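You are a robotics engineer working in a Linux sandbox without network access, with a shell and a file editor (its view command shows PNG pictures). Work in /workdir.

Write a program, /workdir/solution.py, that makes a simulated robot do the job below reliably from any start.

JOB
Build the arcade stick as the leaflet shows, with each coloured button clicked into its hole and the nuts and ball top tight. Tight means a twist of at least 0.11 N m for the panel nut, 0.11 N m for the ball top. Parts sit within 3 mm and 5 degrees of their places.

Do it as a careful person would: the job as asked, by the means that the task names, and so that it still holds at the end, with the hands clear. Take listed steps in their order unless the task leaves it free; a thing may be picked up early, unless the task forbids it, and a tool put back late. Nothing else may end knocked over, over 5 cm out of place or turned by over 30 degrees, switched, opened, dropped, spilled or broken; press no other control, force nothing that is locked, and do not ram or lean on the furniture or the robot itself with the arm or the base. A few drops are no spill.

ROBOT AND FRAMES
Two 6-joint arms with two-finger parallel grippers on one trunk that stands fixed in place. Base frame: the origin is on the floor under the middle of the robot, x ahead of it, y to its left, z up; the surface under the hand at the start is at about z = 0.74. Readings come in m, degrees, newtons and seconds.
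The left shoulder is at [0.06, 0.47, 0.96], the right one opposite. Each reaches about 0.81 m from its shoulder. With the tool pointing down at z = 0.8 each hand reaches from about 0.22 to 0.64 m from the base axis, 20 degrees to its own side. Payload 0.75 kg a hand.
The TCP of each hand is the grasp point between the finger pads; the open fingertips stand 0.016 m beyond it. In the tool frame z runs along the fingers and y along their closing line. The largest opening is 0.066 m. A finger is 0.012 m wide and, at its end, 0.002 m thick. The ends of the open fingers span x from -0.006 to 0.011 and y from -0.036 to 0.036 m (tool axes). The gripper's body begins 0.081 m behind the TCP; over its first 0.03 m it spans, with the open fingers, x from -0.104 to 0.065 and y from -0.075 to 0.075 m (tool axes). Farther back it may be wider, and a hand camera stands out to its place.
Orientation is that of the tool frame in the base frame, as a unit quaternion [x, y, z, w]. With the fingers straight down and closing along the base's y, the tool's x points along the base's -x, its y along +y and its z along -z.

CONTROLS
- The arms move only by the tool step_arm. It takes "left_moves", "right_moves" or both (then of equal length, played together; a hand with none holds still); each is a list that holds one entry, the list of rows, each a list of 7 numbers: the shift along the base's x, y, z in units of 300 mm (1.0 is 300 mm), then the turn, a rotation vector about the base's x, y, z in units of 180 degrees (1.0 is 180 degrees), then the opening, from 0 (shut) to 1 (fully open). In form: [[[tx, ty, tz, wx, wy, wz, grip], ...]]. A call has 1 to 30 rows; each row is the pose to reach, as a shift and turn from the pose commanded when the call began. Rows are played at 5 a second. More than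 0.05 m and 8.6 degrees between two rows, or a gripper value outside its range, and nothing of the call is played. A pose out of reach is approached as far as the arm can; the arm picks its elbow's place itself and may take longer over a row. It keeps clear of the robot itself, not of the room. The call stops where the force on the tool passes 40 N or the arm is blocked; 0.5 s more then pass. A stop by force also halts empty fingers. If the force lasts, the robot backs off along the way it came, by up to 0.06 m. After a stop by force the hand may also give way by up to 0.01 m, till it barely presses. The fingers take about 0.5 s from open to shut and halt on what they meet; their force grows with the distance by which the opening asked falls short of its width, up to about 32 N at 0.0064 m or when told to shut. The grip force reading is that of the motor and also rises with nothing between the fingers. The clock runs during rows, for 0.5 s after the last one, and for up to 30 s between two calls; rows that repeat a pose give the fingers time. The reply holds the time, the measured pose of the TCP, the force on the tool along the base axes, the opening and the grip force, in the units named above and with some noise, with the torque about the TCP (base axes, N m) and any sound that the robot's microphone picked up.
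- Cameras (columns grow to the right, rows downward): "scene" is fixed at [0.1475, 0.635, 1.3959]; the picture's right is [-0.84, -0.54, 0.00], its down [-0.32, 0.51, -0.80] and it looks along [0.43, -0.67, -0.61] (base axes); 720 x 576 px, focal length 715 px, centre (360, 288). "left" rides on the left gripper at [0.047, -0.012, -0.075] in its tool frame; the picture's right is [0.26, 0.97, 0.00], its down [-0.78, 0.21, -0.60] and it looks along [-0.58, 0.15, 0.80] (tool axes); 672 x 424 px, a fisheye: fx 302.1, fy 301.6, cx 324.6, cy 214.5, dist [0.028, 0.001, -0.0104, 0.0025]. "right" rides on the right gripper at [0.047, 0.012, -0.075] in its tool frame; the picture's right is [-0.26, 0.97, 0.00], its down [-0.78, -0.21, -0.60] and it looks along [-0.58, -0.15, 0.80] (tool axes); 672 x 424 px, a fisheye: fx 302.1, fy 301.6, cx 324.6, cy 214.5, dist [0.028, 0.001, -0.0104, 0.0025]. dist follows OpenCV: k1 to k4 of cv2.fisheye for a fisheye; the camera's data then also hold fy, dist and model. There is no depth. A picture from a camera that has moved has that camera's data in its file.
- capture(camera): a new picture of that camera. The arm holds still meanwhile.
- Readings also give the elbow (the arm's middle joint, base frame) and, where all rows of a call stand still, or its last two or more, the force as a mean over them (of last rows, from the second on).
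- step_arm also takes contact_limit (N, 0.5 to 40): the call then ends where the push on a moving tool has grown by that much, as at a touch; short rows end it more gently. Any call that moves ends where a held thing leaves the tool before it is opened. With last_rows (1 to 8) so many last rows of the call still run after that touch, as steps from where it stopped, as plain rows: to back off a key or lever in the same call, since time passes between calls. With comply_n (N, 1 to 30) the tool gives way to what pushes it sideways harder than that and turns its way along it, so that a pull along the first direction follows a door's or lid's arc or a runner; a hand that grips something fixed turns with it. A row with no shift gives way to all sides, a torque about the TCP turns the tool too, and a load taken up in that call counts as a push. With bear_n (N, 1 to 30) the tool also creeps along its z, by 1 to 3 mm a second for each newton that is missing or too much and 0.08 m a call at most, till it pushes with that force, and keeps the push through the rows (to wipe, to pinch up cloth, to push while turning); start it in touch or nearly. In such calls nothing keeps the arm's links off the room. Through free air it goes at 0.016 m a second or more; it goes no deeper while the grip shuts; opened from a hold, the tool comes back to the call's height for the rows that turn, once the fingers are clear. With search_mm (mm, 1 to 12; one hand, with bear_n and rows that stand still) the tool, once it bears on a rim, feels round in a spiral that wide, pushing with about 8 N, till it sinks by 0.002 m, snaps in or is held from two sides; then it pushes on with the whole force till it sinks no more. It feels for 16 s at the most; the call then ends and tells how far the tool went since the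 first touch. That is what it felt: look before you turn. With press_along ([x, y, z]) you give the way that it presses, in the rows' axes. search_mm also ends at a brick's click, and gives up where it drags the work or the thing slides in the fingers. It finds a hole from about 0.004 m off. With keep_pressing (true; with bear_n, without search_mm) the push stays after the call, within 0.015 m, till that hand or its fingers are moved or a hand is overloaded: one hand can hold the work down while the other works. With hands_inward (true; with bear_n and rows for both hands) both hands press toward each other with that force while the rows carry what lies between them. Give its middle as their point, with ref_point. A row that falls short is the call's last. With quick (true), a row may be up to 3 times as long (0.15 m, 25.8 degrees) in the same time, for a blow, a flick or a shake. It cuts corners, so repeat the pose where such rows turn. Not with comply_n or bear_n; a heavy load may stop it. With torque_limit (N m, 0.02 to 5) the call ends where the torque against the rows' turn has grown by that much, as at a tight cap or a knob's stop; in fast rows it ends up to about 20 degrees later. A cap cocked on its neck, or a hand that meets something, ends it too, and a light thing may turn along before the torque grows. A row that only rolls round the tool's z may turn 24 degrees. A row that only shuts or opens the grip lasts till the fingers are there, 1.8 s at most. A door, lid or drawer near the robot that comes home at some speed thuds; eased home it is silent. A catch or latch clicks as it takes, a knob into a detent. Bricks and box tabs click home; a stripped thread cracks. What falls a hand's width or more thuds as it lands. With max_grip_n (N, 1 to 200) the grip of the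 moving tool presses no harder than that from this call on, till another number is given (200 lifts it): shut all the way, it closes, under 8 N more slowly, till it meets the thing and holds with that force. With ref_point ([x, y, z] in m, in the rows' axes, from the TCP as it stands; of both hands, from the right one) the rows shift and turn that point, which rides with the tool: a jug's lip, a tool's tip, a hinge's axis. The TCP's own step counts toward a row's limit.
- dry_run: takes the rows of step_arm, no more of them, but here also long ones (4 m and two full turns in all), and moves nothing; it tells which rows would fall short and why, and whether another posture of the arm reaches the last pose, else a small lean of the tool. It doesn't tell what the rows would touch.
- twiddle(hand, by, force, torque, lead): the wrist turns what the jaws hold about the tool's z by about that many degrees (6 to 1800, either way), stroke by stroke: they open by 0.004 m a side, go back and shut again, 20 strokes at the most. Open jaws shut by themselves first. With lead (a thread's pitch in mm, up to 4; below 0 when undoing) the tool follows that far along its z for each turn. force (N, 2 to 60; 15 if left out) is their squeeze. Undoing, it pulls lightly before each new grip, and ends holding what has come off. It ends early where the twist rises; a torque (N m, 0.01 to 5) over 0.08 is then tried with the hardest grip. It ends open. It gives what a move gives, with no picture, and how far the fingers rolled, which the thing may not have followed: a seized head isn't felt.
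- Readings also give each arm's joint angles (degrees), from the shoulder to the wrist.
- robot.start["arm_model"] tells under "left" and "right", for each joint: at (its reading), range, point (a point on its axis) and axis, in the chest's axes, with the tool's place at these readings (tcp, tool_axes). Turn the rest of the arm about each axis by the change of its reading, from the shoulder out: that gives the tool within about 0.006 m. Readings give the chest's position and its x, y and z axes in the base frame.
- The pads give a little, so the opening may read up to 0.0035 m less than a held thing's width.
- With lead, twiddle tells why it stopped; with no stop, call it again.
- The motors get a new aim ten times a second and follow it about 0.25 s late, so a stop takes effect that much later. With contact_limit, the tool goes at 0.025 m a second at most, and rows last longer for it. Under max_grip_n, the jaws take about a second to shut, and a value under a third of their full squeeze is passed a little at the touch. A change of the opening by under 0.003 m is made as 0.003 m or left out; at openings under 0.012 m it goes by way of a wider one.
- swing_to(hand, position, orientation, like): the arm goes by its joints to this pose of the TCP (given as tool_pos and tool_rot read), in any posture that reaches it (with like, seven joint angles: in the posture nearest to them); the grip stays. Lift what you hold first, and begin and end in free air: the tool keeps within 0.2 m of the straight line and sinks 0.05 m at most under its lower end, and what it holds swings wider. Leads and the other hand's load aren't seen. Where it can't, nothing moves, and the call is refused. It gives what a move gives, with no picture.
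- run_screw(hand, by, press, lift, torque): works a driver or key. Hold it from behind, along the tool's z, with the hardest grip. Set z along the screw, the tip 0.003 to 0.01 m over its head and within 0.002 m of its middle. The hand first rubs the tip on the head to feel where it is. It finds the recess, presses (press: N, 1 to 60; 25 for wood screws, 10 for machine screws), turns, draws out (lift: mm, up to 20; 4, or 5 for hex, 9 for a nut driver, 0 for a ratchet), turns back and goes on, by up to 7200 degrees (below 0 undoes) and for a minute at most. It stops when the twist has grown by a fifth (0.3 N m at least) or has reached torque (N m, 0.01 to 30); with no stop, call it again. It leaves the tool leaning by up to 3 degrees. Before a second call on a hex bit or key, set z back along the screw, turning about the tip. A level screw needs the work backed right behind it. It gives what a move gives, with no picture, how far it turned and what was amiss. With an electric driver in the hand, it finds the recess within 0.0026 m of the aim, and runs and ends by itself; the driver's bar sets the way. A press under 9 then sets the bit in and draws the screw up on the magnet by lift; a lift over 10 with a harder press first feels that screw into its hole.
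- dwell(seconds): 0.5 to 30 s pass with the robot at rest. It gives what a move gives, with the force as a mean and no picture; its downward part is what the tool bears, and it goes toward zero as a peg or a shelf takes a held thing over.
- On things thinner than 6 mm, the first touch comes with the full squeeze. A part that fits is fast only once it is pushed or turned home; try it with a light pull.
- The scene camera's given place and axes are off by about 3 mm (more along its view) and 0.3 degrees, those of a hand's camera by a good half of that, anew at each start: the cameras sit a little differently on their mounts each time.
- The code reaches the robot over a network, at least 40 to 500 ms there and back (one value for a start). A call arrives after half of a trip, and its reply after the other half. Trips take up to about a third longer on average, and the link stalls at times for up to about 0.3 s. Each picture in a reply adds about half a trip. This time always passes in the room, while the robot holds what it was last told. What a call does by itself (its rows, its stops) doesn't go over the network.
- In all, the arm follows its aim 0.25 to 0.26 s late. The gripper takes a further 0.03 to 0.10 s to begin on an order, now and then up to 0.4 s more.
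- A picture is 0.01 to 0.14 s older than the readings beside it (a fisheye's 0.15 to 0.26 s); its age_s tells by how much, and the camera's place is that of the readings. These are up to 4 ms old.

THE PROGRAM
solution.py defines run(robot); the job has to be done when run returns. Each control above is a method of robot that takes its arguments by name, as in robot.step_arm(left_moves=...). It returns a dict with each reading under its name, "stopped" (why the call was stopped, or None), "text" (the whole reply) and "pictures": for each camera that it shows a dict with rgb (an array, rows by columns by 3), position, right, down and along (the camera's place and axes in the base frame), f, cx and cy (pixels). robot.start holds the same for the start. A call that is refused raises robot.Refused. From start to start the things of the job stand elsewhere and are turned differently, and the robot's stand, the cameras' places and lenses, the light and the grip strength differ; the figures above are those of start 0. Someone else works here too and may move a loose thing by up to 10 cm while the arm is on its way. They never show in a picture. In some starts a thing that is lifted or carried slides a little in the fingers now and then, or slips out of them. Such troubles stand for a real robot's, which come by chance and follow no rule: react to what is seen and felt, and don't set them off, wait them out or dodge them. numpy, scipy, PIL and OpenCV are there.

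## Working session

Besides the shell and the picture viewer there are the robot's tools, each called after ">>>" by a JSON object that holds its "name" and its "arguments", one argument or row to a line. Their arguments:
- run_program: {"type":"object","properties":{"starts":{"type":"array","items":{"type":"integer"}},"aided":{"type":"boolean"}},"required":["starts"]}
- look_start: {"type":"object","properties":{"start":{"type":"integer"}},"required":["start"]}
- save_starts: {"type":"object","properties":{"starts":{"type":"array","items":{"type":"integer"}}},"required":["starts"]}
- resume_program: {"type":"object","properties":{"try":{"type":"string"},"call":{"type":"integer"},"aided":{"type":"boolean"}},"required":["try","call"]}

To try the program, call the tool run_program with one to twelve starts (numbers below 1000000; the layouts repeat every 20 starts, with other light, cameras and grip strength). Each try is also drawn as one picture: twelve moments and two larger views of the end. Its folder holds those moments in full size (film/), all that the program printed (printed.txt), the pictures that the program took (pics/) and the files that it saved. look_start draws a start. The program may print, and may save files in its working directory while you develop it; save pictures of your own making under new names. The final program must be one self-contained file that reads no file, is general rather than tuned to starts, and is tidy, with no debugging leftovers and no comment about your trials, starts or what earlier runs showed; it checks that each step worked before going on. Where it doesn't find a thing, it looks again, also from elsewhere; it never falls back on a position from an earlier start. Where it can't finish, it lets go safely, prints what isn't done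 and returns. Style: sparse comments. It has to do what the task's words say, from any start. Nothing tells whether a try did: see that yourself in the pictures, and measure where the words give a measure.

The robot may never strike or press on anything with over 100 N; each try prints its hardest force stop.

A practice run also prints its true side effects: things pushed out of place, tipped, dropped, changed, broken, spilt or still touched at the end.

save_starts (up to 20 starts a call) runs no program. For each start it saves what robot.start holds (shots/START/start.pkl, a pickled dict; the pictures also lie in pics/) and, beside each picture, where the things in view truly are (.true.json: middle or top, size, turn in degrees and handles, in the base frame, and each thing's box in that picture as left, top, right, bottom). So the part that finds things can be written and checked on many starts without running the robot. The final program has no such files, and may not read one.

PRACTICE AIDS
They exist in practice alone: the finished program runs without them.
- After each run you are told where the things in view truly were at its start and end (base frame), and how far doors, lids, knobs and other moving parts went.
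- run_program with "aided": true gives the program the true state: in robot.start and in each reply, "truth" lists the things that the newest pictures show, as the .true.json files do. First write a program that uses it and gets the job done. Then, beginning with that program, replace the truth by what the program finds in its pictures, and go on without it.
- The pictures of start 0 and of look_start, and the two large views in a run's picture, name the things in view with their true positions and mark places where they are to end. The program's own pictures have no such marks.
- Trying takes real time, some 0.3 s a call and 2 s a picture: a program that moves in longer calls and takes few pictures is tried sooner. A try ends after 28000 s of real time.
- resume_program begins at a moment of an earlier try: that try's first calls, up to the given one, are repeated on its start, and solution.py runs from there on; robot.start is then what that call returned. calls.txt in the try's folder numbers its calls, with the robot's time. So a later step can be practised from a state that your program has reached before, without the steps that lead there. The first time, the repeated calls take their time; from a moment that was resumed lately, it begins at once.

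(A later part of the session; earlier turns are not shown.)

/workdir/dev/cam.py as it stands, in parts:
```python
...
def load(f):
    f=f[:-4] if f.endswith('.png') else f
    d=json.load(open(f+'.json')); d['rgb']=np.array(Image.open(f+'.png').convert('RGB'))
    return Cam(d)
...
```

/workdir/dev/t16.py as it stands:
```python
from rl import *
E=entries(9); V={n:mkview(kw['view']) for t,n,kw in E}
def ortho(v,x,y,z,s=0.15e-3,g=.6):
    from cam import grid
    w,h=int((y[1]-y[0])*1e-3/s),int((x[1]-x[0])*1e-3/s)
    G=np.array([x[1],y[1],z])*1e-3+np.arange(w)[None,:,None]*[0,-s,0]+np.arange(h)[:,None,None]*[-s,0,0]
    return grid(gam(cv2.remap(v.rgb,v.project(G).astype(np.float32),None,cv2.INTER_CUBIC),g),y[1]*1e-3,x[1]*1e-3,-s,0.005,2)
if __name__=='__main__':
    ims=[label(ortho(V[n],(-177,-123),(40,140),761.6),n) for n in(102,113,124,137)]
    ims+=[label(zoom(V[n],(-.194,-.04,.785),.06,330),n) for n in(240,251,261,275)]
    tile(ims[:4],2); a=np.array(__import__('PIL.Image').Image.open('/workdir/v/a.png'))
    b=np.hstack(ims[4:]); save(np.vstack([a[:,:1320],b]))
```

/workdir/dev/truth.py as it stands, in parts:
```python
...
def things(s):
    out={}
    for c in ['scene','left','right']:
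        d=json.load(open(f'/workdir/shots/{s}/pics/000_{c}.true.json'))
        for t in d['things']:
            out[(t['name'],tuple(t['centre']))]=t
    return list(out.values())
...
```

```bash
cd /workdir/dev; cat src/c_kit.py src/d_plan.py
```

```text
TABLE, MAT, RIM = 0.740, 0.750, 0.800
STUDS = [(x, y) for y in (-104, 104) for x in (-64, 64)]
HOLES = [(u, v - 38 * near) for near in (0, 1) for u, v in ((-14, 20), (20, 32), (56, 32), (92, 26))]
COLOURS = ['blue', 'red', 'yellow', 'white', 'white', 'yellow', 'blue', 'red']
TRAY_HOLES = [(x, y) for y in (-182, -236, -290) for x in (-41, 11, 63) if (x, y) != (-41, -290)]
POCKET = (2, 70)
POSTS = [(-48, 8), (-48, -68)]


def case_shape():
    s = Shape()
    x, y, wall, top, floor = 77.9, 117.9, 3.8, 800, 758
    s.outline((-x, x), (-y, y), top, 13)
    quarter = [(x - wall, 92.1), (52.1, 92.1), (52.1, y - wall)]
    inner = [(a * p[0], b * p[1]) for a, b in ((1, 1), (-1, 1), (-1, -1), (1, -1)) for p in quarter[::a * b]]
    s.loop(inner, top)
    s.loop(inner, floor)
    for a in (1, -1):
        s.solid((a * x, a * (x - wall)), (13 - y, y - 13), (750, top))
        s.solid((13 - x, x - 13), (a * y, a * (y - wall)), (750, top))
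        s.solid((POCKET[0] + a * 22.6, POCKET[0] + a * 25.5), (POCKET[1] - 25.5, POCKET[1] + 25.5), (floor, 772))
        s.solid((POCKET[0] - 25.5, POCKET[0] + 25.5), (POCKET[1] + a * 22.6, POCKET[1] + a * 25.5), (floor, 772))
        s.line((-78.5, a * 30.2, 772), (-78.5, a * 30.2, 785.2), 0.7)
        s.line((-78.5, -30.2, 778.6 + a * 6.6), (-78.5, 30.2, 778.6 + a * 6.6), 0.7)
        for b in (1, -1):
            s.solid((a * 52.1, a * (x - wall)), (b * 92.1, b * (y - wall)), (750, top))
            s.line((a * 52.1, b * 92.1, floor), (a * 52.1, b * 92.1, top), 0.4)
            s.drum(13, (750, top), (a * (x - 13), b * (y - 13)), (0, 0), 0)
    s.solid((wall - x, x - wall), (wall - y, y - wall), (750, floor))
    for half, z in itertools.product((22.6, 25.5), (floor, 772)):
        s.outline((POCKET[0] - half, POCKET[0] + half), (POCKET[1] - half, POCKET[1] + half), z, 0, 0.8)
    for at in STUDS:
        s.drum(2.8, (top, 809.3), at, (0, 0), 0.5)
        s.circle((*at, 810), 2.1, 0.5)
    for at in POSTS:
        s.drum(3.9, (floor, 764), at, (0.6, 0.6), 0.6)
    return s


def bench_shape():
    s = Shape()
    s.outline((-204.5, 94.5), (-329.6, 329.6), 749.7)
    s.solid((-204.5, 94.5), (-329.6, 329.6), (740, 749.7))
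    s.outline((-62.1, 84.2), (-311.3, -159), 755, 0, 0.7)
    s.solid((-62.1, 84.2), (-311.3, -159), (750, 755))
    return s


def room_shape():
    """The table, the leaflet's easel and the nests, as far as the hands must mind them."""
    s = Shape()
    s.solid((-260, 500), (-700, 700), (700, 740))
    s.solid((-150, 200), (350, 600), (740, 800))
    for k in range(4):
        s.solid((108 + 22 * k, 400), (-260, 260), (740, 800 + 60 * k))
    for x, y in itertools.product((-171, -129), (65, 115)):
        s.solid((x - 4, x + 4), (y - 3, y + 3), (750, 764))
    s.drum(10, (750, 760), (-167, -165))
    for at in ((-163, -100), (-163, -235)):
        s.drum(3, (750, 762), at)
    return s


def panel_shape():
    s = Shape()
    s.outline((-118, 118), (-78, 78), 3, 13.5)
    s.outline((-118, 118), (-78, 78), 0, 13.5, 0.4)
    s.solid((-118, 118), (-65, 65), (0, 3))
    s.solid((-105, 105), (-78, 78), (0, 3))
    for at in HOLES:
        s.circle((*at, 3), 14.9)
    s.circle((-70, 2, 3), 10.8)
    for x, y in STUDS:
        s.circle((y, x, 3), 3.4)
        s.drum(13.5, (0, 3), (y, x), (0, 0), 0)
    return s


def board_shape():
    s = Shape()
    s.outline((-20, 20), (-45, 45), 1.6, 1)
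    s.solid((-20, 20), (-45, 45), (0, 1.6))
    for k in (1, -1):
        s.circle((0, k * 38, 1.6), 2.05)
        s.box((k * 11.4, k * 18.6), (-16, 28), (1.6, 8.6))
    s.box((6, 18), (-43.3, -26), (1.6, 11.6))
    s.box((-5, 5), (3, 13), (1.6, 2.6), 0.5)
    return s


def joystick_shape():
    s = Shape()
    s.box((-35, 35), (-27, 27), (38.4, 40))
    s.box((-21.2, 21.2), (-21.2, 21.2), (3.4, 38.4))
    s.box((-21.8, 21.8), (-21.8, 21.8), (0, 3.4))
    s.drum(8.2, (40, 43), rims=(0.5, 1))
    s.drum(4.5, (43, 79.5), rims=(0, 0.5))
    s.drum(3, (79.5, 88), rims=(0, 0.5))
    return s


def button_shape():
    s = Shape()
    s.drum(10, (0, 6.8), rims=(0.5, 0), weight=0.5)
    s.drum(14.4, (6.8, 23.3), rims=(1, 0))
    s.drum(16.6, (23.3, 24.6), rims=(0, 0), weight=0)
    s.circle((0, 0, 24), 16.7)
    s.drum(11.9, (24.6, 28.4), rims=(0.5, 0.4), weight=0.5)
    return s


def nut_shape():
    s = Shape()
    s.drum(9, (0, 2.2), rims=(0, 0), weight=0)
    s.drum(10.7, (2.2, 12.3))
    return s


def ring_shape(outer, inner, height):
    s = Shape()
    s.drum(outer, (0, height), rims=(height > 3, 1))
    s.circle((0, 0, height), inner, 0.6)
    return s


def ball_shape():
    s = Shape()
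    s.balls.append((np.array([0, 0, 17]) * MM, 17.5 * MM))
    return s


SHAPES = {'joystick': joystick_shape(), 'board': board_shape(), 'panel': panel_shape(), 'nut': nut_shape(),
          'button': button_shape(), 'sleeve': ring_shape(6.3, 4.7, 36), 'washer': ring_shape(18.9, 7, 1.6), 'ball': ball_shape()}


PAD = np.array([2, 0, 12]) * MM
# Round parts: the width between the pads, and the height on the axis at which they grip.
PINCH = {'joystick': (9, 62), 'nut': (22, 8.5), 'button': (33, 24), 'sleeve': (13, 28), 'washer': (38, 1), 'ball': (35, 17)}


def hand_points(width, side):
    """Points on the gripper, and the room that each should keep."""
    z = np.array([16, 13, 10, 6, 2, -3, -9, -15, -22, -30, -42, -58, -78]) * MM
    x0, x1, y0, y1 = (np.interp(-z, -FINGER[:, 0], FINGER[:, k]) for k in (1, 2, 3, 4))
    fingers = np.vstack([np.c_[x, s * (y + width / 2), z] for x in (x0, (x0 + x1) / 2, x1) for y in (y0, y1) for s in (1, -1)])
    ring = np.array([level(a) for a in np.arange(8) * np.pi / 4])
    body = np.vstack([list(itertools.product((-22, 0, 22), range(-72, 73, 12), (-80,))),
                      list(itertools.product((-22, 22), (-75, 75), (-100,))),
                      list(itertools.product((-122, -100, -75, -48), (-25, 0, 25), (-88, -130))),
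                      (53, 14 * side, -83) + 14 * np.vstack([ring, 0.7 * (ring + EZ), EZ]),
                      *[35 * ring - h * EZ for h in (110, 140, 170)]]) * MM
    return np.vstack([fingers, body]), np.r_[np.zeros(len(fingers)), np.full(len(body), 4 * MM)]


def clearance(arm, poses, width, things):
    P, room = hand_points(width, arm.side)
    P, room = np.vstack([apply(T, P) for T in poses]), np.tile(room, len(poses))
    least = 1.0
    for thing in things:
        Q = apply(inv(thing.pose), P)
        near = ((Q > thing.shape.bounds[0] - 0.012) & (Q < thing.shape.bounds[1] + 0.012)).all(1)
        if near.any():
            least = min(least, (thing.shape.distance(Q[near]) - room[near]).min())
    return least


class Grip:
    """The tool's pose in a part's frame, and the part's width between the pads."""

    def __init__(self, point, R, width, cost=0.0):
        self.pose, self.width, self.cost = frame(np.array(point) * MM - R @ PAD, R), width * MM, cost


def grips(kind, leans=range(0, 61, 5)):
    """Groups of grips; those of a group differ only by a symmetry of the part."""
    styles = [(lean * DEG, roll) for lean in leans for roll in (0, np.pi) if lean or not roll]
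    if kind == 'board':
        spots = [((12, -34.5, 9.5), 12), ((15, -8, 8), 7.2), ((15, 8, 8), 7.2)]
        return [[Grip(at, tool_turn(way, lean, roll), width, 0.2 * (width < 10))]
                for at, width in spots for way in (np.pi / 2, -np.pi / 2) for lean, roll in styles]
    if kind == 'panel':
        webs = [(np.array(HOLES[a]), np.array(HOLES[b])) for a, b in ((0, 5), (0, 4))]
        return [[Grip((*(a + b) / 2, 1.5), tool_turn(heading(b - a) + way, lean, roll), norm(b - a) - 26, 0.2 * (norm(b - a) < 40))]
                for a, b in webs for way in (np.pi / 2, -np.pi / 2) for lean, roll in styles]
    width, height = PINCH[kind]
    rounds = [[Grip((0, 0, height), tool_turn(way * DEG, lean, roll), width) for way in range(0, 360, 10)] for lean, roll in styles]
    return [group[k::18] for group in rounds for k in range(18)] if kind == 'joystick' else rounds


def strain(arm, T):
    """A cost for how awkward the pose is; infinite where it or the way down to it is out of reach."""
    if norm(T[:3, 3] - arm.links[2] * T[:3, 2] - arm.shoulder) > 0.61:
        return np.inf
    room = min(arm.room(T), arm.room(shifted(T, 0.05 * EZ)))
    if room < 1 * DEG:
        return np.inf
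    q = arm.inverse(T)
    return angle(T[:3, 2], -EZ) ** 2 + 0.6 * np.exp(-room / (8 * DEG)) + 0.03 * q[5] ** 2 + 0.05 * q[3] ** 2


def easiest(arm, poses, width, things, limit=np.inf):
    """The cost and index of the easiest pose that keeps clear of the things."""
    costs = np.array([strain(arm, T) for T in poses])
    best = limit, None
    for k in np.argsort(costs):
        if costs[k] >= best[0]:
            break
        room = clearance(arm, [shifted(poses[k], h * EZ) for h in (0, 0.012, 0.03)], width, things)
        cost = costs[k] + 1.5 * np.exp(-room / MM) if room > 0.3 * MM else np.inf
        if cost < best[0]:
            best = cost, k
    return best


def plan(arms, part, goal, things, groups):
    """The arm and grip that take the part to the goal most easily, as (cost, arm, grip); None if there is none."""
    options = []
    for arm, group in itertools.product(arms, groups):
        ends = [[pose @ grip.pose for grip in group] for pose in (part.pose, goal)]
        bound = group[0].cost + sum(min(strain(arm, T) for T in poses) for poses in ends)
        if bound < np.inf:
            options.append((bound, arm, group, ends))
    best = None
    for bound, arm, group, (picks, places) in sorted(options, key=lambda o: o[0]):
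        if best and bound > best[0]:
            break
        first, k = easiest(arm, picks, group[0].width + 9 * MM, things)
        if k is not None:
            cost = group[0].cost + first + easiest(arm, places, group[0].width + 4 * MM, things)[0]
            if cost < (best[0] if best else np.inf):
                best = cost, arm, group[k]
    return best
```

```bash
cd /workdir/dev; cat src/f_cell.py common.py e7.py harness.py rl.py
```

```text
SQUEEZE = {'joystick': 32, 'board': 25, 'panel': 32, 'nut': 20, 'button': 15, 'sleeve': 12, 'washer': 6, 'ball': 20}


class Cell:
    """The two arms, and what is known of the things before them."""

    def __init__(self, robot, origin):
        self.robot = robot
        self.arms = self.left, self.right = Arm(robot, 'left', origin), Arm(robot, 'right', origin)
        self.case, self.bench, self.room = (Thing('fixed', shape, frame()) for shape in (case_shape(), bench_shape(), room_shape()))
        self.parts = []

    def obstacles(self, but=None):
        return [self.case, self.bench, self.room] + [part for part in self.parts if part is not but]

    @staticmethod
    def home(arm):
        return frame(arm.shoulder + (0.30, 0.05 * arm.side, 0.02), tool_turn(0.2 * arm.side, 0))

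    def look(self, arm):
        """Takes a picture and learns from the kit in it where the hand truly is."""
        view = arm.view()
        marks = [self.case, self.bench] + [p for p in self.parts if p.kind == 'panel' and p.fitted]
        fit = align([view], marks, 2 * arm.doubt() + spread(1.5, 0.35), [p for p in self.parts if p not in marks], arm.at, 6)
        view.sure = bool(fit and fit.share > 0.45 and fit.matched > 50)
        note('look', arm, view, fit)
        if view.sure:
            arm.learn(inv(moved(np.eye(4), fit.unbiased, fit.pivot)) @ view.tool,
                      np.linalg.inv(0.4 * fit.info + np.linalg.inv(spread(30, 10))))
            arm.read(arm.reply)
            view.tool, view.pose = arm.pose, arm.pose @ arm.mount
        return view

    def refit(self, part, views, cov, least=0.3):
        """Corrects the part's pose from the pictures; False if it is not seen there."""
        middle = apply(part.pose, sum(part.shape.bounds) / 2)
        fit = align(views, [part], cov, self.obstacles(part), middle)
        note('refit', part, views, fit)
        if not fit or fit.share < least:
            return False
        part.pose = moved(part.pose, fit.d, middle)
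        return True

    def lowest(self, arm, T):
        points = hand_points(arm.width, arm.side)[0]
        if arm.held:
            points = np.vstack([points, apply(arm.grasp, list(itertools.product(*np.transpose(arm.held.shape.bounds))))])
        return apply(T, points)[:, 2].min()

    def travel(self, arm, T, width=None):
        """Goes to T over everything on the bench."""
        for other in self.arms:
            if other is not arm and norm(other.at - self.home(other)[:3, 3]) > 0.03:
                self.park(other)
        self.fly(arm, T, width)

    def park(self, arm):
        self.fly(arm, self.home(arm))

    def fly(self, arm, T, width=None):
        tops = [apply(p.pose, p.shape.bounds)[:, 2].max() for p in self.parts if p is not arm.held]
        clear, start = max([0.84] + tops) + 0.012, arm.pose
        for extra in (0, 0.02, 0.05):
            up, over = (arm.within_reach(shifted(P, max(0, clear + extra - self.lowest(arm, P)) * EZ)) for P in (start, T))
            arc = arm.arc(over, up)
            if min(self.lowest(arm, moved(*arm.error(q))) for q in arc) > clear - 0.004:
                break
        if not arm.follow(arm.line(up, 0.12), rest=False) or not arm.follow(arc + arm.line(T, 0.1, over), width):
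            raise Trouble(f'the {arm.name} arm was stopped on its way')

    def check_grasp(self, arm, view):
        """Measures how the part sits in the fingers."""
        part, R = arm.held, np.kron(np.eye(2), arm.pose[:3, :3])
        if not self.refit(part, [view], R @ spread((1.5, 0.5, 1.5), (1.0, 2.5, 1.5)) @ R.T, 0.25):
            return False
        arm.grasp = inv(arm.pose) @ part.pose
        return True

    def pick(self, part, arm, grip):
        top = (part.shape.bounds[1][2] - apply(grip.pose, PAD)[2]) * part.axis[2]
        hover = max(top, 0) + 0.022
        self.travel(arm, shifted(part.pose @ grip.pose, hover * EZ), grip.width + 9 * MM)
        part.fitted = False
        self.refit(part, [self.look(arm)], spread((3, 3, 0.3), (0.3, 0.3, 2)))
        T = part.pose @ grip.pose
        arm.settle(shifted(T, (hover - 0.012) * EZ), 1.0 * MM, PAD, 3)
        held_up = arm.sink(T[2, 3], step=6 * MM)
        note('at pick', arm, T, held_up)
        arm.jaws(0, SQUEEZE[part.kind], 6)
        arm.held, arm.grasp = part, inv(arm.pose) @ part.pose
        note('shut', arm, grip)
        arm.move(shifted(arm.pose, 0.025 * EZ), 0.04)
        self.check_grasp(arm, self.look(arm))

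    def release(self, arm, room=5 * MM):
        part, arm.held = arm.held, None
        arm.jaws(arm.width + room, rows=4)
        arm.move(arm.within_reach(shifted(arm.pose, 0.035 * EZ)), 0.05, free=False)
        return part


NAMES = {'joystick': 'joystick', 'board': 'board', 'top panel': 'panel', 'nut': 'nut', 'button': 'button', 'sleeve': 'sleeve', 'washer': 'washer', 'ball': 'ball'}
def note(tag, *a):
    if tag == 'look':
        arm, v, f = a
        say('look', arm.name, arm.at * 1e3, *(('innov', mmdeg(-f.d), 'n %d sh %.2f' % (f.count, f.share), 'sd', np.sqrt(np.diag(f.cov))[:3] * 1e3) if f else ()), '' if v.sure else 'BAD')
        w = copy.copy(v)
        if v.sure: w.pose = inv(moved(np.eye(4), f.d, f.pivot)) @ v.pose
        keep('look', view=w, hand=arm.name, q=arm.q, parts=[(p.kind, p.pose, p.colour) for p in CELL[0].parts])
    elif tag == 'refit':
        p, vs, f = a
        say('  refit', p.kind, *((mmdeg(f.d), 'n %d sh %.2f' % (f.count, f.share), 'sd', mmdeg(np.sqrt(np.diag(f.cov))), '->', moved(p.pose, f.d, f.pivot)[:3, 3] * 1e3) if f else ('none',)))
        if f: keep('refit', view=vs[0], kind=p.kind, before=p.pose, pose=moved(p.pose, f.d, f.pivot))
    elif tag == 'at pick': say('  at pick err', mmdeg(gap(a[0].pose, a[1])), a[2])
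    elif tag == 'shut': say('  shut width %.1f of %.1f' % (a[0].width * 1e3, a[1].width * 1e3), a[0].reply[a[0].name + '_grasp_force'])
    else: say(tag, *a)
CELL = []

class Dev(Cell):
    def __init__(self, robot, base=None):
        robot = Spy(robot)
        T = robot.start['truth']
        b = base or [t for t in T if t['name'] == 'top panel'][0]['centre']
        self.origin = np.array([b[0] + 0.035, b[1] - 0.238, 0])
        super().__init__(robot, self.origin); CELL.append(self)
        for t in T: self.parts.append(self.true_thing(t))
        for p in self.parts: p.fitted = p.kind == 'panel'
        for a in self.arms: a.take_over(self.home(a))

    def true_thing(self, t):
        k = [v for n, v in NAMES.items() if n in t['name']][0]; yaw = t['yaw'] + (90 if k in ('joystick', 'board') else 0)
        return Thing(k, SHAPES[k], frame(np.array(t['centre']) - self.origin - [0, 0, t['size'][2] / 2], rot(EZ * yaw * DEG)), t['name'].split()[0])

    def of(self, kind): return [p for p in self.parts if p.kind == kind]

    def tell(self, part):
        c = [(norm(self.true_thing(t).at - part.at), t) for t in self.robot.truth if part.kind in t['name']]
        if c:
            t = min(c, key=lambda x: x[0])[1]; say('  TRUTH', t['name'], (np.array(t['centre']) - self.origin) * 1e3, t['yaw'], t['tilt'], t['foot_top_z'])

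    def outward(self, a, p, least=0, roll=0, twist=0):
        way = heading(np.array(p) - a.shoulder) + twist * DEG
        for lean in range(least, 62, 2):
            T = frame(p, tool_turn(way, lean * DEG, roll * DEG))
            if a.room(T) > 0 and a.room(shifted(T, 0.03 * EZ)) > 0: return T
        raise Trouble('reach')

    def calibrate(self, a):
        s = a.side
        self.travel(a, self.outward(a, (-0.10, -0.16 * s, 0.90), 10))
        shots = []
        for w in (0.06, 0.025):
            a.jaws(w); shots.append((a.picture(), a.width))
        f = a.find_mount(shots); say('mount', a.name, mmdeg(f.d), f.share)
        a.jaws(0.05)
        for p, least, roll in (((0.0, -0.07 * s, 0.91), 10, 0), ((-0.05, -0.05 * s, 0.88), 25, 150 * s), ((0.04, -0.14 * s, 0.89), 0, -70 * s), ((0.06, -0.02 * s, 0.87), 35, 0), ((-0.06, -0.12 * s, 0.87), 0, 60 * s)):
            try: T = self.outward(a, p, least, roll)
            except Trouble: say('skip', p); continue
            self.travel(a, T); self.look(a)

    def fetch(self, part, goal, arms=None, leans=range(0, 61, 5)):
        cost, arm, grip = plan(arms or self.arms, part, goal, self.obstacles(part), grips(part.kind, leans))
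        say('PLAN', part.kind, arm.name, 'cost %.2f lean %.0f' % (cost, angle(grip.pose[:3, 2], -EZ) / DEG))
        self.pick(part, arm, grip)
        spins = {'joystick': (0, 180), 'board': (0,), 'panel': (0,)}.get(part.kind, range(0, 360, 5))
        goals = [goal @ frame(R=rot(EZ * s * DEG)) for s in spins]
        k = easiest(arm, [g @ inv(arm.grasp) for g in goals], grip.width + 4 * MM, self.obstacles(part))[1]
        return arm, goals[k or 0]

    def aim(self, arm, goal, hover, close, within=0.5 * MM):
        part = arm.held
        self.travel(arm, shifted(goal @ inv(arm.grasp), hover * EZ))
        self.check_grasp(arm, self.look(arm))
        arm.settle(shifted(goal @ inv(arm.grasp), (close + 0.002) * EZ), 2 * MM, arm.grasp[:3, 3], 2)
        self.check_grasp(arm, self.look(arm))
        arm.settle(shifted(goal @ inv(arm.grasp), close * EZ), within, arm.grasp[:3, 3])
        say('  believed', apply(part.pose, sum(part.shape.bounds) / 2) * 1e3, 'rel', mmdeg(gap(part.pose, goal)))
        self.check_grasp(arm, self.look(arm)); self.tell(part)
        return goal @ inv(arm.grasp)


def run(robot):
    d = Dev(robot)
    for a in d.arms: d.calibrate(a)
    for kind, goal, hover, close in (('joystick', frame((.0025, .07, .7556)), .034, .018), ('board', frame((-.048, -.0306, .763)), .026, .011),
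                                  ('panel', frame((0, 0, .797), rot(-EZ * np.pi / 2)), .06, .014)):
        p = d.of(kind)[0]
        arm, goal = d.fetch(p, goal); d.tell(p)
        T = d.aim(arm, goal, hover, close)
        say('LEFT', arm.sink(T[2, 3] - 0.001, step=3 * MM))
        d.check_grasp(arm, d.look(arm)); say('  rel goal', mmdeg(gap(p.pose, goal))); d.tell(p)
        d.release(arm)
        d.refit(p, [d.look(arm)], spread(2, 2)); say('  rel goal', mmdeg(gap(p.pose, goal))); d.tell(p)
        p.fitted = True
    d.park(arm)


import pickle as _pickle, sys as _sys, time as _time
LOG = []
_out = open('out.txt', 'w')
np.set_printoptions(precision=2, suppress=True, linewidth=220)
def say(*a):
    print(len(Spy.calls), *a, file=_out); _out.flush()
def keep(tag, **kw):
    kw = {k: (dict(rgb=v.rgb, pose=v.pose.copy(), focal=v.focal, centre=v.centre, dist=v.dist, free=np.packbits(v.free), tool=getattr(v, 'tool', None), width=getattr(v, 'width', None)) if isinstance(v, View) else copy.deepcopy(v)) for k, v in kw.items()}
    _pickle.dump((tag, len(Spy.calls), kw), _log); _log.flush()
_log = open('log.pkl', 'wb')
def mmdeg(d): return np.r_[d[:3] * 1e3, d[3:] / DEG]
class Spy:
    calls = []
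    def __init__(s, robot): s.robot = robot; s.start = robot.start; s.Refused = robot.Refused; s.truth = robot.start.get('truth'); s.clock = 0
    def __getattr__(s, name):
        def call(**kw):
            r = getattr(s.robot, name)(**kw); Spy.calls.append(name)
            if r.get('truth'): s.truth = r['truth']
            s.clock = r.get('clock', s.clock)
            extra = [l for l in r['text'].split('\n') if l.split(':')[0] not in r and 'joints allow' not in l]
            if name != 'capture' and (extra or r['stopped']): say('   >>', name, r['stopped'], extra)
            keep('call', name=name, kw=kw, reply={k: v for k, v in r.items() if k != 'pictures'})
            return r
        return call
from lib import *
import pickle,glob
from show import tile,gam,save
np.set_printoptions(precision=2,suppress=True,linewidth=220)
def rdir(run,st='*'): return sorted(glob.glob(f'/workdir/runs/{run:03d}_start{st}'))[0]
def log(run,st='*'):
    with open(rdir(run,st)+'/log.pkl','rb') as f:
        while True:
            try: yield pickle.load(f)
            except (EOFError,pickle.UnpicklingError): return
def mkview(d):
    v=View(dict(rgb=d['rgb'],f=d['focal'][0],fy=d['focal'][1],cx=d['centre'][0],cy=d['centre'][1],dist=d['dist'],model='fisheye' if d['dist'] is not None else None),d['pose'])
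    v.free=np.unpackbits(d['free'])[:v.free.size].reshape(v.free.shape).astype(bool); v.tool=d['tool']; v.width=d['width']; return v
def entries(run,st='*',tag=None): return [(t,n,kw) for t,n,kw in log(run,st) if t!='call' and (tag is None or t==tag)]
def mmdeg(d): return np.r_[d[:3]*1e3,d[3:]/DEG]
def zoom(v,X,half,px=320,g=.6,things=(),others=(),up=EZ):
    X=np.array(X,float); d=unit(X-v.eye); ex=unit(np.cross(d,up)); ey=np.cross(d,ex); s=2*half/px; o=X-ex*half-ey*half
    G=o+np.arange(px)[None,:,None]*ex*s+np.arange(px)[:,None,None]*ey*s
    a=gam(cv2.remap(v.rgb,v.project(G).astype(np.float32),None,cv2.INTER_CUBIC),g)
    if things:
        P=seen_edges(v,things,others)[0]; r=P-v.eye; Q=v.eye+r*(((X-v.eye)@d)/(r@d))[:,None]-o
        for u in np.c_[Q@ex,Q@ey]/s:
            if np.abs(u).max()<3000: cv2.circle(a,tuple(np.round(u*16).astype(int)),18,(255,0,255),-1,cv2.LINE_AA,4)
    return a
def overlay(v,things=(),others=(),scale=1,g=.7,mask=False):
    a=cv2.resize(gam(v.rgb,g),None,fx=scale,fy=scale,interpolation=cv2.INTER_CUBIC)
    if mask:
        m=cv2.resize(v.free.astype(np.uint8),a.shape[1::-1]); a[cv2.morphologyEx(m,cv2.MORPH_GRADIENT,np.ones((2,2),np.uint8))>0]=(0,255,0)
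    if things:
        for u in v.project(seen_edges(v,things,others)[0]): cv2.circle(a,tuple(np.round(((u+.5)*scale-.5)*16).astype(int)),14,(255,0,255),-1,cv2.LINE_AA,4)
    return a
def label(a,s): cv2.putText(a,str(s),(3,14),0,0.5,(255,0,255),1); return a
class Fake:
    def __init__(s,st): s.start=pickle.load(open(f'/workdir/shots/{st%20}/start.pkl','rb'))
```

View /workdir/start0/pics/000_scene.png

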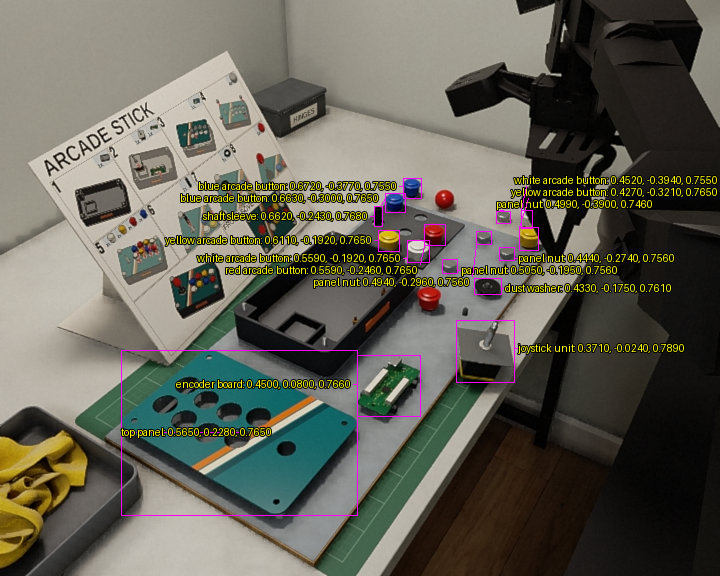

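```bash
cd /workdir/dev; cat pfit.py t40.py t36.py t39.py truth.py show.py; ls ../runs; ls ../shots/0 ../shots/0/pics; df -h /workdir | tail -1
```

```text
from t17 import *
import truth
ORG={7:[.45,-.01,0],2:[.5,-.01,0],13:[.55,-.01,0]}
KIT=[Thing('c',case_shape(),frame())]
def pfit(make,par,inst,keys=None,reaches=(4,3,3,2,2,1.5),free=(1,1,0,0,0,1),others=KIT,sd=1.0):
    """inst: list of [pose, views]"""
    keys=keys or list(par); nk=len(keys); p0=dict(par); shift={}
    for reach in reaches:
        S=[make(par)]+[make({**par,k:par[k]+1e-3}) for k in keys]
        N=nk+6*len(inst); H=np.diag(np.r_[[1/sd**2]*nk,np.tile(np.where(free,1e3,1e12),len(inst))]); b=np.r_[[(p0[k]-par[k])/sd**2 for k in keys],np.zeros(N-nk)]; t=np.zeros(3); back=[]
        for i,(T,views) in enumerate(inst):
            for v in views:
                eye=apply(inv(T),v.eye); P,Tg,W=S[0].edges(eye); Pw=apply(T,P)
                ok=v.shows(v.project(Pw))&~S[0].hides(P,eye)
                for o in others: ok&=~o.shape.hides(Pw,v.eye,1e-3)
                if ok.sum()<10: continue
                uv,n=v.normals(Pw[ok],Tg[ok]@T[:3,:3].T); off,w=v.find_edges(uv,n,reach); w=w*W[ok]/(1+(off/(.4*reach))**2)**2
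                Jp=np.einsum('ij,ijk->ik',n,v.flow(Pw[ok],T[:3,3])); K=np.zeros((ok.sum(),N)); K[:,nk+6*i:nk+6*i+6]=Jp
                for k in range(nk):
                    Q=S[k+1].edges(eye)[0]
                    if len(Q)==len(P): K[:,k]=(Jp[:,:3]*((Q-P)[ok]@T[:3,:3].T)).sum(1)/1e-3
                Jc=-Jp[:,:3]; s0=shift.setdefault(id(v),np.zeros(3)); A=np.linalg.inv((Jc.T*w)@Jc+np.eye(3)/.0005**2); B=(Jc.T*w)@K; a=(Jc.T*w)@off-s0/.0005**2
                H+=(K.T*w)@K-B.T@A@B; b+=(K.T*w)@off-B.T@A@a; back.append((v,A,B,a)); t+=[(w*off**2).sum(),w.sum(),W[ok].sum()]
        d=np.linalg.solve(H,b); par={**par,**{k:par[k]+x for k,x in zip(keys,d)}}
        for i in range(len(inst)): inst[i][0]=moved(inst[i][0],d[nk+6*i:nk+6*i+6])
        for v,A,B,a in back: s=A@(a-B@d); v.pose=shifted(v.pose,s); shift[id(v)]+=s
    C=np.sqrt(np.diag(np.linalg.inv(H)))
    print('rms %.2f share %.2f'%(np.sqrt(t[0]/t[1]),t[1]/t[2]),' '.join(f'{k}={par[k]:.2f}({c:.2f})' for k,c in zip(keys,C)))
    return par
def instances(name,n,h,el=(0,90),extra=True,upright=True,most=99):
    out=[]
    for st in(7,2,13):
        O=old_views([st])
        for t in [t for t in truth.things(st) if name in t['name'] and t['tilt']<2][:most]:
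            X=np.array(t['centre'])-ORG[st]; out.append([frame(X-[0,0,h/2e3],rot(EZ*t['yaw']*DEG)),pick(O,X,n,el,.01)]); out[-1][0][2,3]=round(out[-1][0][2,3],3)
    return out
def prealign(shape,inst,cov):
    for it in inst:
        f=align(it[1],[Thing('x',shape,it[0])],cov,KIT)
        if f: it[0]=moved(it[0],f.d); print(mmdeg(f.d),round(f.share,2),end=' | ')
    print()
from rl import *
import sys
K=[Thing('f',s,frame()) for s in (case_shape(),bench_shape())]
def allviews(run,sts):
    out=[]
    for st in sts:
        for t,n,kw in entries(run,st,'look'):
            v=mkview(kw['view']); v.st,v.n,v.hand,v.q=st,n,kw['hand'],kw['q']; v.parts=[Thing(k,SHAPES[k],T,c) for k,T,c in kw['parts']]; v.maps=None; out.append(v)
    return out
def best(V,X,n,el=(0,90),way=None,r=.012):
    X=np.array(X,float); c=[]
    for v in V:
        d=v.eye-X; e=np.arcsin(d[2]/norm(d))/DEG
        if way is not None and unit(d*(1,1,0))@level(way*DEG)<.5: continue
        if el[0]<=e<=el[1] and v.shows(v.project(X+r*np.vstack([np.eye(3),-np.eye(3)]))).all() and not K[0].shape.hides(X[None],v.eye,-.002)[0]: c.append((norm(d),v))
    return [v for _,v in sorted(c,key=lambda x:x[0])[:n]]
if __name__=='__main__':
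    V=allviews(15,(26,34)); ims=[]
    for X,half,el,way in (((.0025,.07,.765),.04,(40,90),None),((-.064,.104,.8),.018,(20,90),None),((-.048,.0074,.763),.012,(40,90),None),((-.081,.1,.76),.04,(10,70),180),((-.081,0,.775),.06,(10,70),180),((0,-.125,.76),.06,(10,70),-90)):
        for v in best(V,X,2,el,way): ims.append(zoom(v,X,half,330,.5,K))
    tile(ims,4)
from rl import *
import sys
run,st=int(sys.argv[1]),int(sys.argv[2]); ns=[int(x) for x in sys.argv[3].split(',')]; half=float(sys.argv[4])*MM; px=int(sys.argv[5])
ims=[]
for t,n,kw in entries(run,st,'refit'):
    if n in ns:
        v=mkview(kw['view']); p=Thing(kw['kind'],SHAPES[kw['kind']],kw['pose']); c=apply(p.pose,sum(p.shape.bounds)/2)
        ims+= [label(zoom(v,c,half,px),n),zoom(v,c,half,px,things=[p])]
tile(ims,2)
from rl import *
import sys,time
run,st=int(sys.argv[1]),int(sys.argv[2]); ns=[int(x) for x in sys.argv[3].split(',')]
K=[Thing('f',s,frame()) for s in (case_shape(),bench_shape())]
def over(v,M,O,sc=1.9):
    a=cv2.resize(gam(v.rgb,.55),None,fx=sc,fy=sc,interpolation=cv2.INTER_CUBIC); P,T,W=seen_edges(v,M,O); uv,n=v.normals(P,T); off,w=v.find_edges(uv,n,2)
    for u,o,x in zip(uv,off,w): cv2.circle(a,tuple(np.round(((u+.5)*sc-.5)*16).astype(int)),20,(0,200,0) if x>.5 and abs(o)<.6 else (255,200,0) if x>0 and abs(o)<.6 else (0,0,255) if x>0 else (255,0,0),-1,cv2.LINE_AA,4)
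    return a
ims=[]
for t,n,kw in entries(run,st,'look'):
    if n not in ns: continue
    v=mkview(kw['view']); ps=[Thing(k,SHAPES[k],T) for k,T,c in kw['parts']]
    M=K+[p for p in ps if p.kind=='panel']; O=[p for p in ps if p.kind!='panel']
    if len(sys.argv)>4: ims.append(over(v,M,O))
    f=align([v],M,spread(4,1.5),O,v.tool[:3,3],6); v.pose=inv(moved(np.eye(4),f.d,f.pivot))@v.pose; ims.append(over(v,M,O))
tile(ims,1)
import json,pickle,sys
def things(s):
    out={}
    for c in ['scene','left','right']:
        d=json.load(open(f'/workdir/shots/{s}/pics/000_{c}.true.json'))
        for t in d['things']:
            out[(t['name'],tuple(t['centre']))]=t
    return list(out.values())
if __name__=='__main__':
  for s in range(20):
    T=things(s)
    st=pickle.load(open(f'/workdir/shots/{s}/start.pkl','rb'))
    print('==',s,len(T),'L',st['left_tool_pos'],'R',st['right_tool_pos'],'chest',st['chest position'], 'sh',st['arm_model']['left']['point'][1],'cam',st['pictures']['scene']['position'])
    for t in T:
        if t['name'] in('top panel','encoder board','joystick unit','dust washer') or t['tilt']>3 or 'ball' in t['name'] or 'sleeve' in t['name']:
            print('   ',t['name'],t['centre'],t['yaw'],t['tilt'],t['foot_top_z'])
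  print(set(k for s in range(20) for t in things(s) for k in t))
  print(set((t['name'],tuple(t['size'])) for s in range(20) for t in things(s)))
import sys
from cam import *
from PIL import ImageDraw
def show(run,ids,cols=3,scale=1,crop=None,g=1.0,out='/workdir/v/a.png'):
    P=pics(run); ims=[]
    if ids is None: ids=list(P)
    for i in ids:
        a=P[i]['rgb']
        if crop: a=a[crop[1]:crop[3],crop[0]:crop[2]]
        a=cv2.resize(gam(a,g),None,fx=scale,fy=scale,interpolation=cv2.INTER_CUBIC); cv2.putText(a,str(i),(3,16),0,0.55,(255,0,255),2); ims.append(a)
    tile(ims,cols,out)
def tile(ims,cols,out='/workdir/v/a.png'):
    h=max(a.shape[0] for a in ims);w=max(a.shape[1] for a in ims); cols=min(cols,len(ims))
    M=np.zeros((h*((len(ims)+cols-1)//cols),w*cols,3),np.uint8)
    for k,a in enumerate(ims): M[h*(k//cols):h*(k//cols)+a.shape[0],w*(k%cols):w*(k%cols)+a.shape[1]]=a
    save(M,out)
if __name__=='__main__':
    kw=dict(a.split('=') for a in sys.argv[2:]); kw={k:eval(v) for k,v in kw.items()}
    ids=kw.pop('ids',None)
    if isinstance(ids,str): ids=[i for i,p in pics(int(sys.argv[1])).items() if p['cam']==ids]
    show(int(sys.argv[1]),ids,**kw)
002_start0
003_start7
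004_start0
005_start7
006_start13
006_start2
006_start7
007_start2
008_start2
009_start2
010_start2
011_start2
012_start2
013_start2
014_start2
015_start26
015_start34
015_start7
../shots/0:
pics
start.pkl

../shots/0/pics:
000_left.json
000_left.png
000_left.true.json
000_right.json
000_right.png
000_right.true.json
000_scene.json
000_scene.png
000_scene.true.json
/dev/vda        252G  2.4G   79G   3% /
```

```bash
cd /workdir/dev; ls t1[89].py t2[0-3].py; sed -n 1,40p t18.py; echo ------; sed -n 1,40p t19.py; python3 - <<'E'
import pickle,numpy as np
P=pickle.load(open('poses15.pkl','rb')); print(len(P)); 
from collections import Counter
print(Counter(p[0] for p in P)); print(np.round(np.percentile([p[3] for p in P],[5,25,50,75]),2))
E
python3 - <<'E'
import sys; sys.path.insert(0,'/workdir/dev')
import truth
for s in (7,6,14):
    for t in truth.things(s): print(s,t['name'],t['centre'],t['size'],t['yaw'],t['tilt'])
E
```

```text
t18.py
t19.py
t20.py
t21.py
t22.py
t23.py
from pfit import *
def joy(p):
    s=Shape(2.5)
    s.box((-p['px'],p['px']),(-p['py'],p['py']),(p['pz']-p['pt'],p['pz']))
    s.box((-p['b'],p['b']),(-p['b'],p['b']),(p['yh'],p['pz']-p['pt']))
    s.box((-p['y'],p['y']),(-p['y'],p['y']),(0,p['yh']))
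    s.drum(p['cr'],(p['pz'],p['cz']),rims=(.5,1)); s.drum(p['sr'],(p['cz'],p['sz']),rims=(0,.5)); s.drum(p['tr'],(p['sz'],p['tz']),rims=(0,.5))
    return s
par=dict(px=27,py=35,pz=37,pt=1.6,b=21.5,y=22,yh=3,cr=7.5,cz=40,sr=4.5,sz=79,tr=3,tz=88)
inst=instances('joy',12,88); print([t['size'] for t in truth.things(7) if 'joy' in t['name']],[i[0][:3,3] for i in inst])
inst[1][1]+=[mkview(kw['view']) for t,n,kw in entries(9) if n in(240,251,261,275,288,297,110)]
prealign(joy(par),inst,spread((3,3,0),(0,0,3)))
par=pfit(joy,par,inst,reaches=(6,5,4,3,3,2,2,1.5),sd=2)
print([np.r_[i[0][:3,3]*1e3,heading(i[0][:3,0])/DEG] for i in inst])
tile([zoom(v,T[:3,3]+[0,0,.04],.06,330,things=[Thing('j',joy(par),T)]) for T,V in inst for v in V[:12:3]],4)
------
from pfit import *
from t16 import V
def posts(p):
    s=Shape(1.0)
    for y in (p['y0'],p['y1']):
        s.drum(p['r'],(755.6,p['h']),(p['x'],y),rims=(.5,1)); s.drum(p['pr'],(p['h'],p['ph']),(p['x'],y),rims=(0,1))
    return s
par=dict(x=-55,y0=-3,y1=-80,r=4,h=765,pr=1.5,ph=772)
vs=[V[n] for n in (68,74,83,89,206,212,220,226) if n in V]
print(list(V))
O=old_views([7,2,13]); vs+=pick(O,(-.055,-.003,.765),8,(25,70),.005)+pick(O,(-.055,-.08,.765),8,(25,70),.005)
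T=Thing('p',posts(par),frame())
tile([zoom(v,(-.055,y,.765),.014,220,things=[T],others=KIT) for y in(-.003,-.08) for v in vs[::2]],6)
150
Counter({7: 50, 26: 50, 34: 50})
[0.63 0.73 0.78 0.84]
7 encoder board [0.3, 0.08, 0.766] [0.09, 0.04, 0.012] -90.0 0
7 joystick unit [0.259, -0.077, 0.794] [0.054, 0.07, 0.088] -45.0 0
7 top panel [0.415, 0.228, 0.765] [0.236, 0.156, 0.003] 0.0 0
7 shaft sleeve [0.38, -0.149, 0.768] [0.013, 0.013, 0.036] 173.0 0
7 dust washer [0.283, -0.175, 0.761] [0.037, 0.037, 0.002] -90.0 0
7 panel nut [0.347, -0.156, 0.756] [0.022, 0.022, 0.013] -90.0 0
7 panel nut [0.498, -0.347, 0.752] [0.022, 0.022, 0.013] 23.0 39
7 panel nut [0.333, -0.106, 0.756] [0.022, 0.022, 0.013] -118.0 0
7 panel nut [0.316, -0.31, 0.756] [0.022, 0.022, 0.013] -53.0 0
7 blue arcade button [0.377, -0.353, 0.757] [0.033, 0.033, 0.03] -4.0 10
7 red arcade button [0.409, -0.246, 0.765] [0.033, 0.033, 0.03] -90.0 0
7 yellow arcade button [0.461, -0.246, 0.765] [0.033, 0.033, 0.03] -90.0 0
7 white arcade button [0.513, -0.246, 0.765] [0.033, 0.033, 0.03] -90.0 0
7 white arcade button [0.409, -0.192, 0.765] [0.033, 0.033, 0.03] -90.0 0
7 yellow arcade button [0.461, -0.192, 0.765] [0.033, 0.033, 0.03] -90.0 0
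7 blue arcade button [0.315, -0.24, 0.765] [0.033, 0.033, 0.03] -125.0 0
6 encoder board [0.35, 0.08, 0.766] [0.09, 0.04, 0.012] -90.0 0
6 joystick unit [0.3, -0.044, 0.794] [0.054, 0.07, 0.088] -152.0 0
6 top panel [0.465, 0.228, 0.765] [0.236, 0.156, 0.003] 0.0 0
6 shaft sleeve [0.514, -0.392, 0.758] [0.013, 0.013, 0.036] -78.0 0
6 dust washer [0.333, -0.175, 0.761] [0.037, 0.037, 0.002] -90.0 0
6 panel nut [0.379, -0.126, 0.756] [0.022, 0.022, 0.013] -66.0 0
6 panel nut [0.569, -0.389, 0.746] [0.022, 0.022, 0.013] 5.0 0
6 panel nut [0.413, -0.232, 0.756] [0.022, 0.022, 0.013] -173.0 0
6 panel nut [0.397, -0.365, 0.746] [0.022, 0.022, 0.013] 71.0 0
6 blue arcade button [0.563, -0.3, 0.765] [0.033, 0.033, 0.03] -90.0 0
6 red arcade button [0.447, -0.389, 0.755] [0.033, 0.033, 0.03] -137.0 0
6 yellow arcade button [0.511, -0.246, 0.765] [0.033, 0.033, 0.03] -90.0 0
6 white arcade button [0.402, -0.283, 0.765] [0.033, 0.033, 0.03] -131.0 0
6 white arcade button [0.459, -0.192, 0.765] [0.033, 0.033, 0.03] -90.0 0
6 yellow arcade button [0.346, -0.37, 0.755] [0.033, 0.033, 0.03] 108.0 0
6 blue arcade button [0.563, -0.192, 0.765] [0.033, 0.033, 0.03] -90.0 0
14 encoder board [0.35, 0.08, 0.766] [0.09, 0.04, 0.012] -90.0 0
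14 joystick unit [0.299, -0.022, 0.794] [0.054, 0.07, 0.088] -79.0 0
14 top panel [0.465, 0.228, 0.765] [0.236, 0.156, 0.003] 0.0 0
14 shaft sleeve [0.413, -0.171, 0.768] [0.013, 0.013, 0.036] -123.0 0
14 dust washer [0.333, -0.175, 0.761] [0.037, 0.037, 0.002] -90.0 0
14 panel nut [0.486, -0.393, 0.746] [0.022, 0.022, 0.013] -69.0 0
14 panel nut [0.397, -0.209, 0.756] [0.022, 0.022, 0.013] -90.0 0
14 panel nut [0.395, -0.299, 0.756] [0.022, 0.022, 0.013] -49.0 0
14 panel nut [0.415, -0.38, 0.746] [0.022, 0.022, 0.013] 126.0 0
14 blue arcade button [0.615, -0.365, 0.755] [0.033, 0.033, 0.03] -128.0 82
14 red arcade button [0.459, -0.246, 0.765] [0.033, 0.033, 0.03] -90.0 0
14 yellow arcade button [0.511, -0.246, 0.765] [0.033, 0.033, 0.03] -90.0 0
14 white arcade button [0.563, -0.246, 0.765] [0.033, 0.033, 0.03] -90.0 0
14 white arcade button [0.459, -0.192, 0.765] [0.033, 0.033, 0.03] -90.0 0
14 yellow arcade button [0.341, -0.377, 0.755] [0.033, 0.033, 0.03] -156.0 83
14 blue arcade button [0.355, -0.233, 0.765] [0.033, 0.033, 0.03] -178.0 0
```

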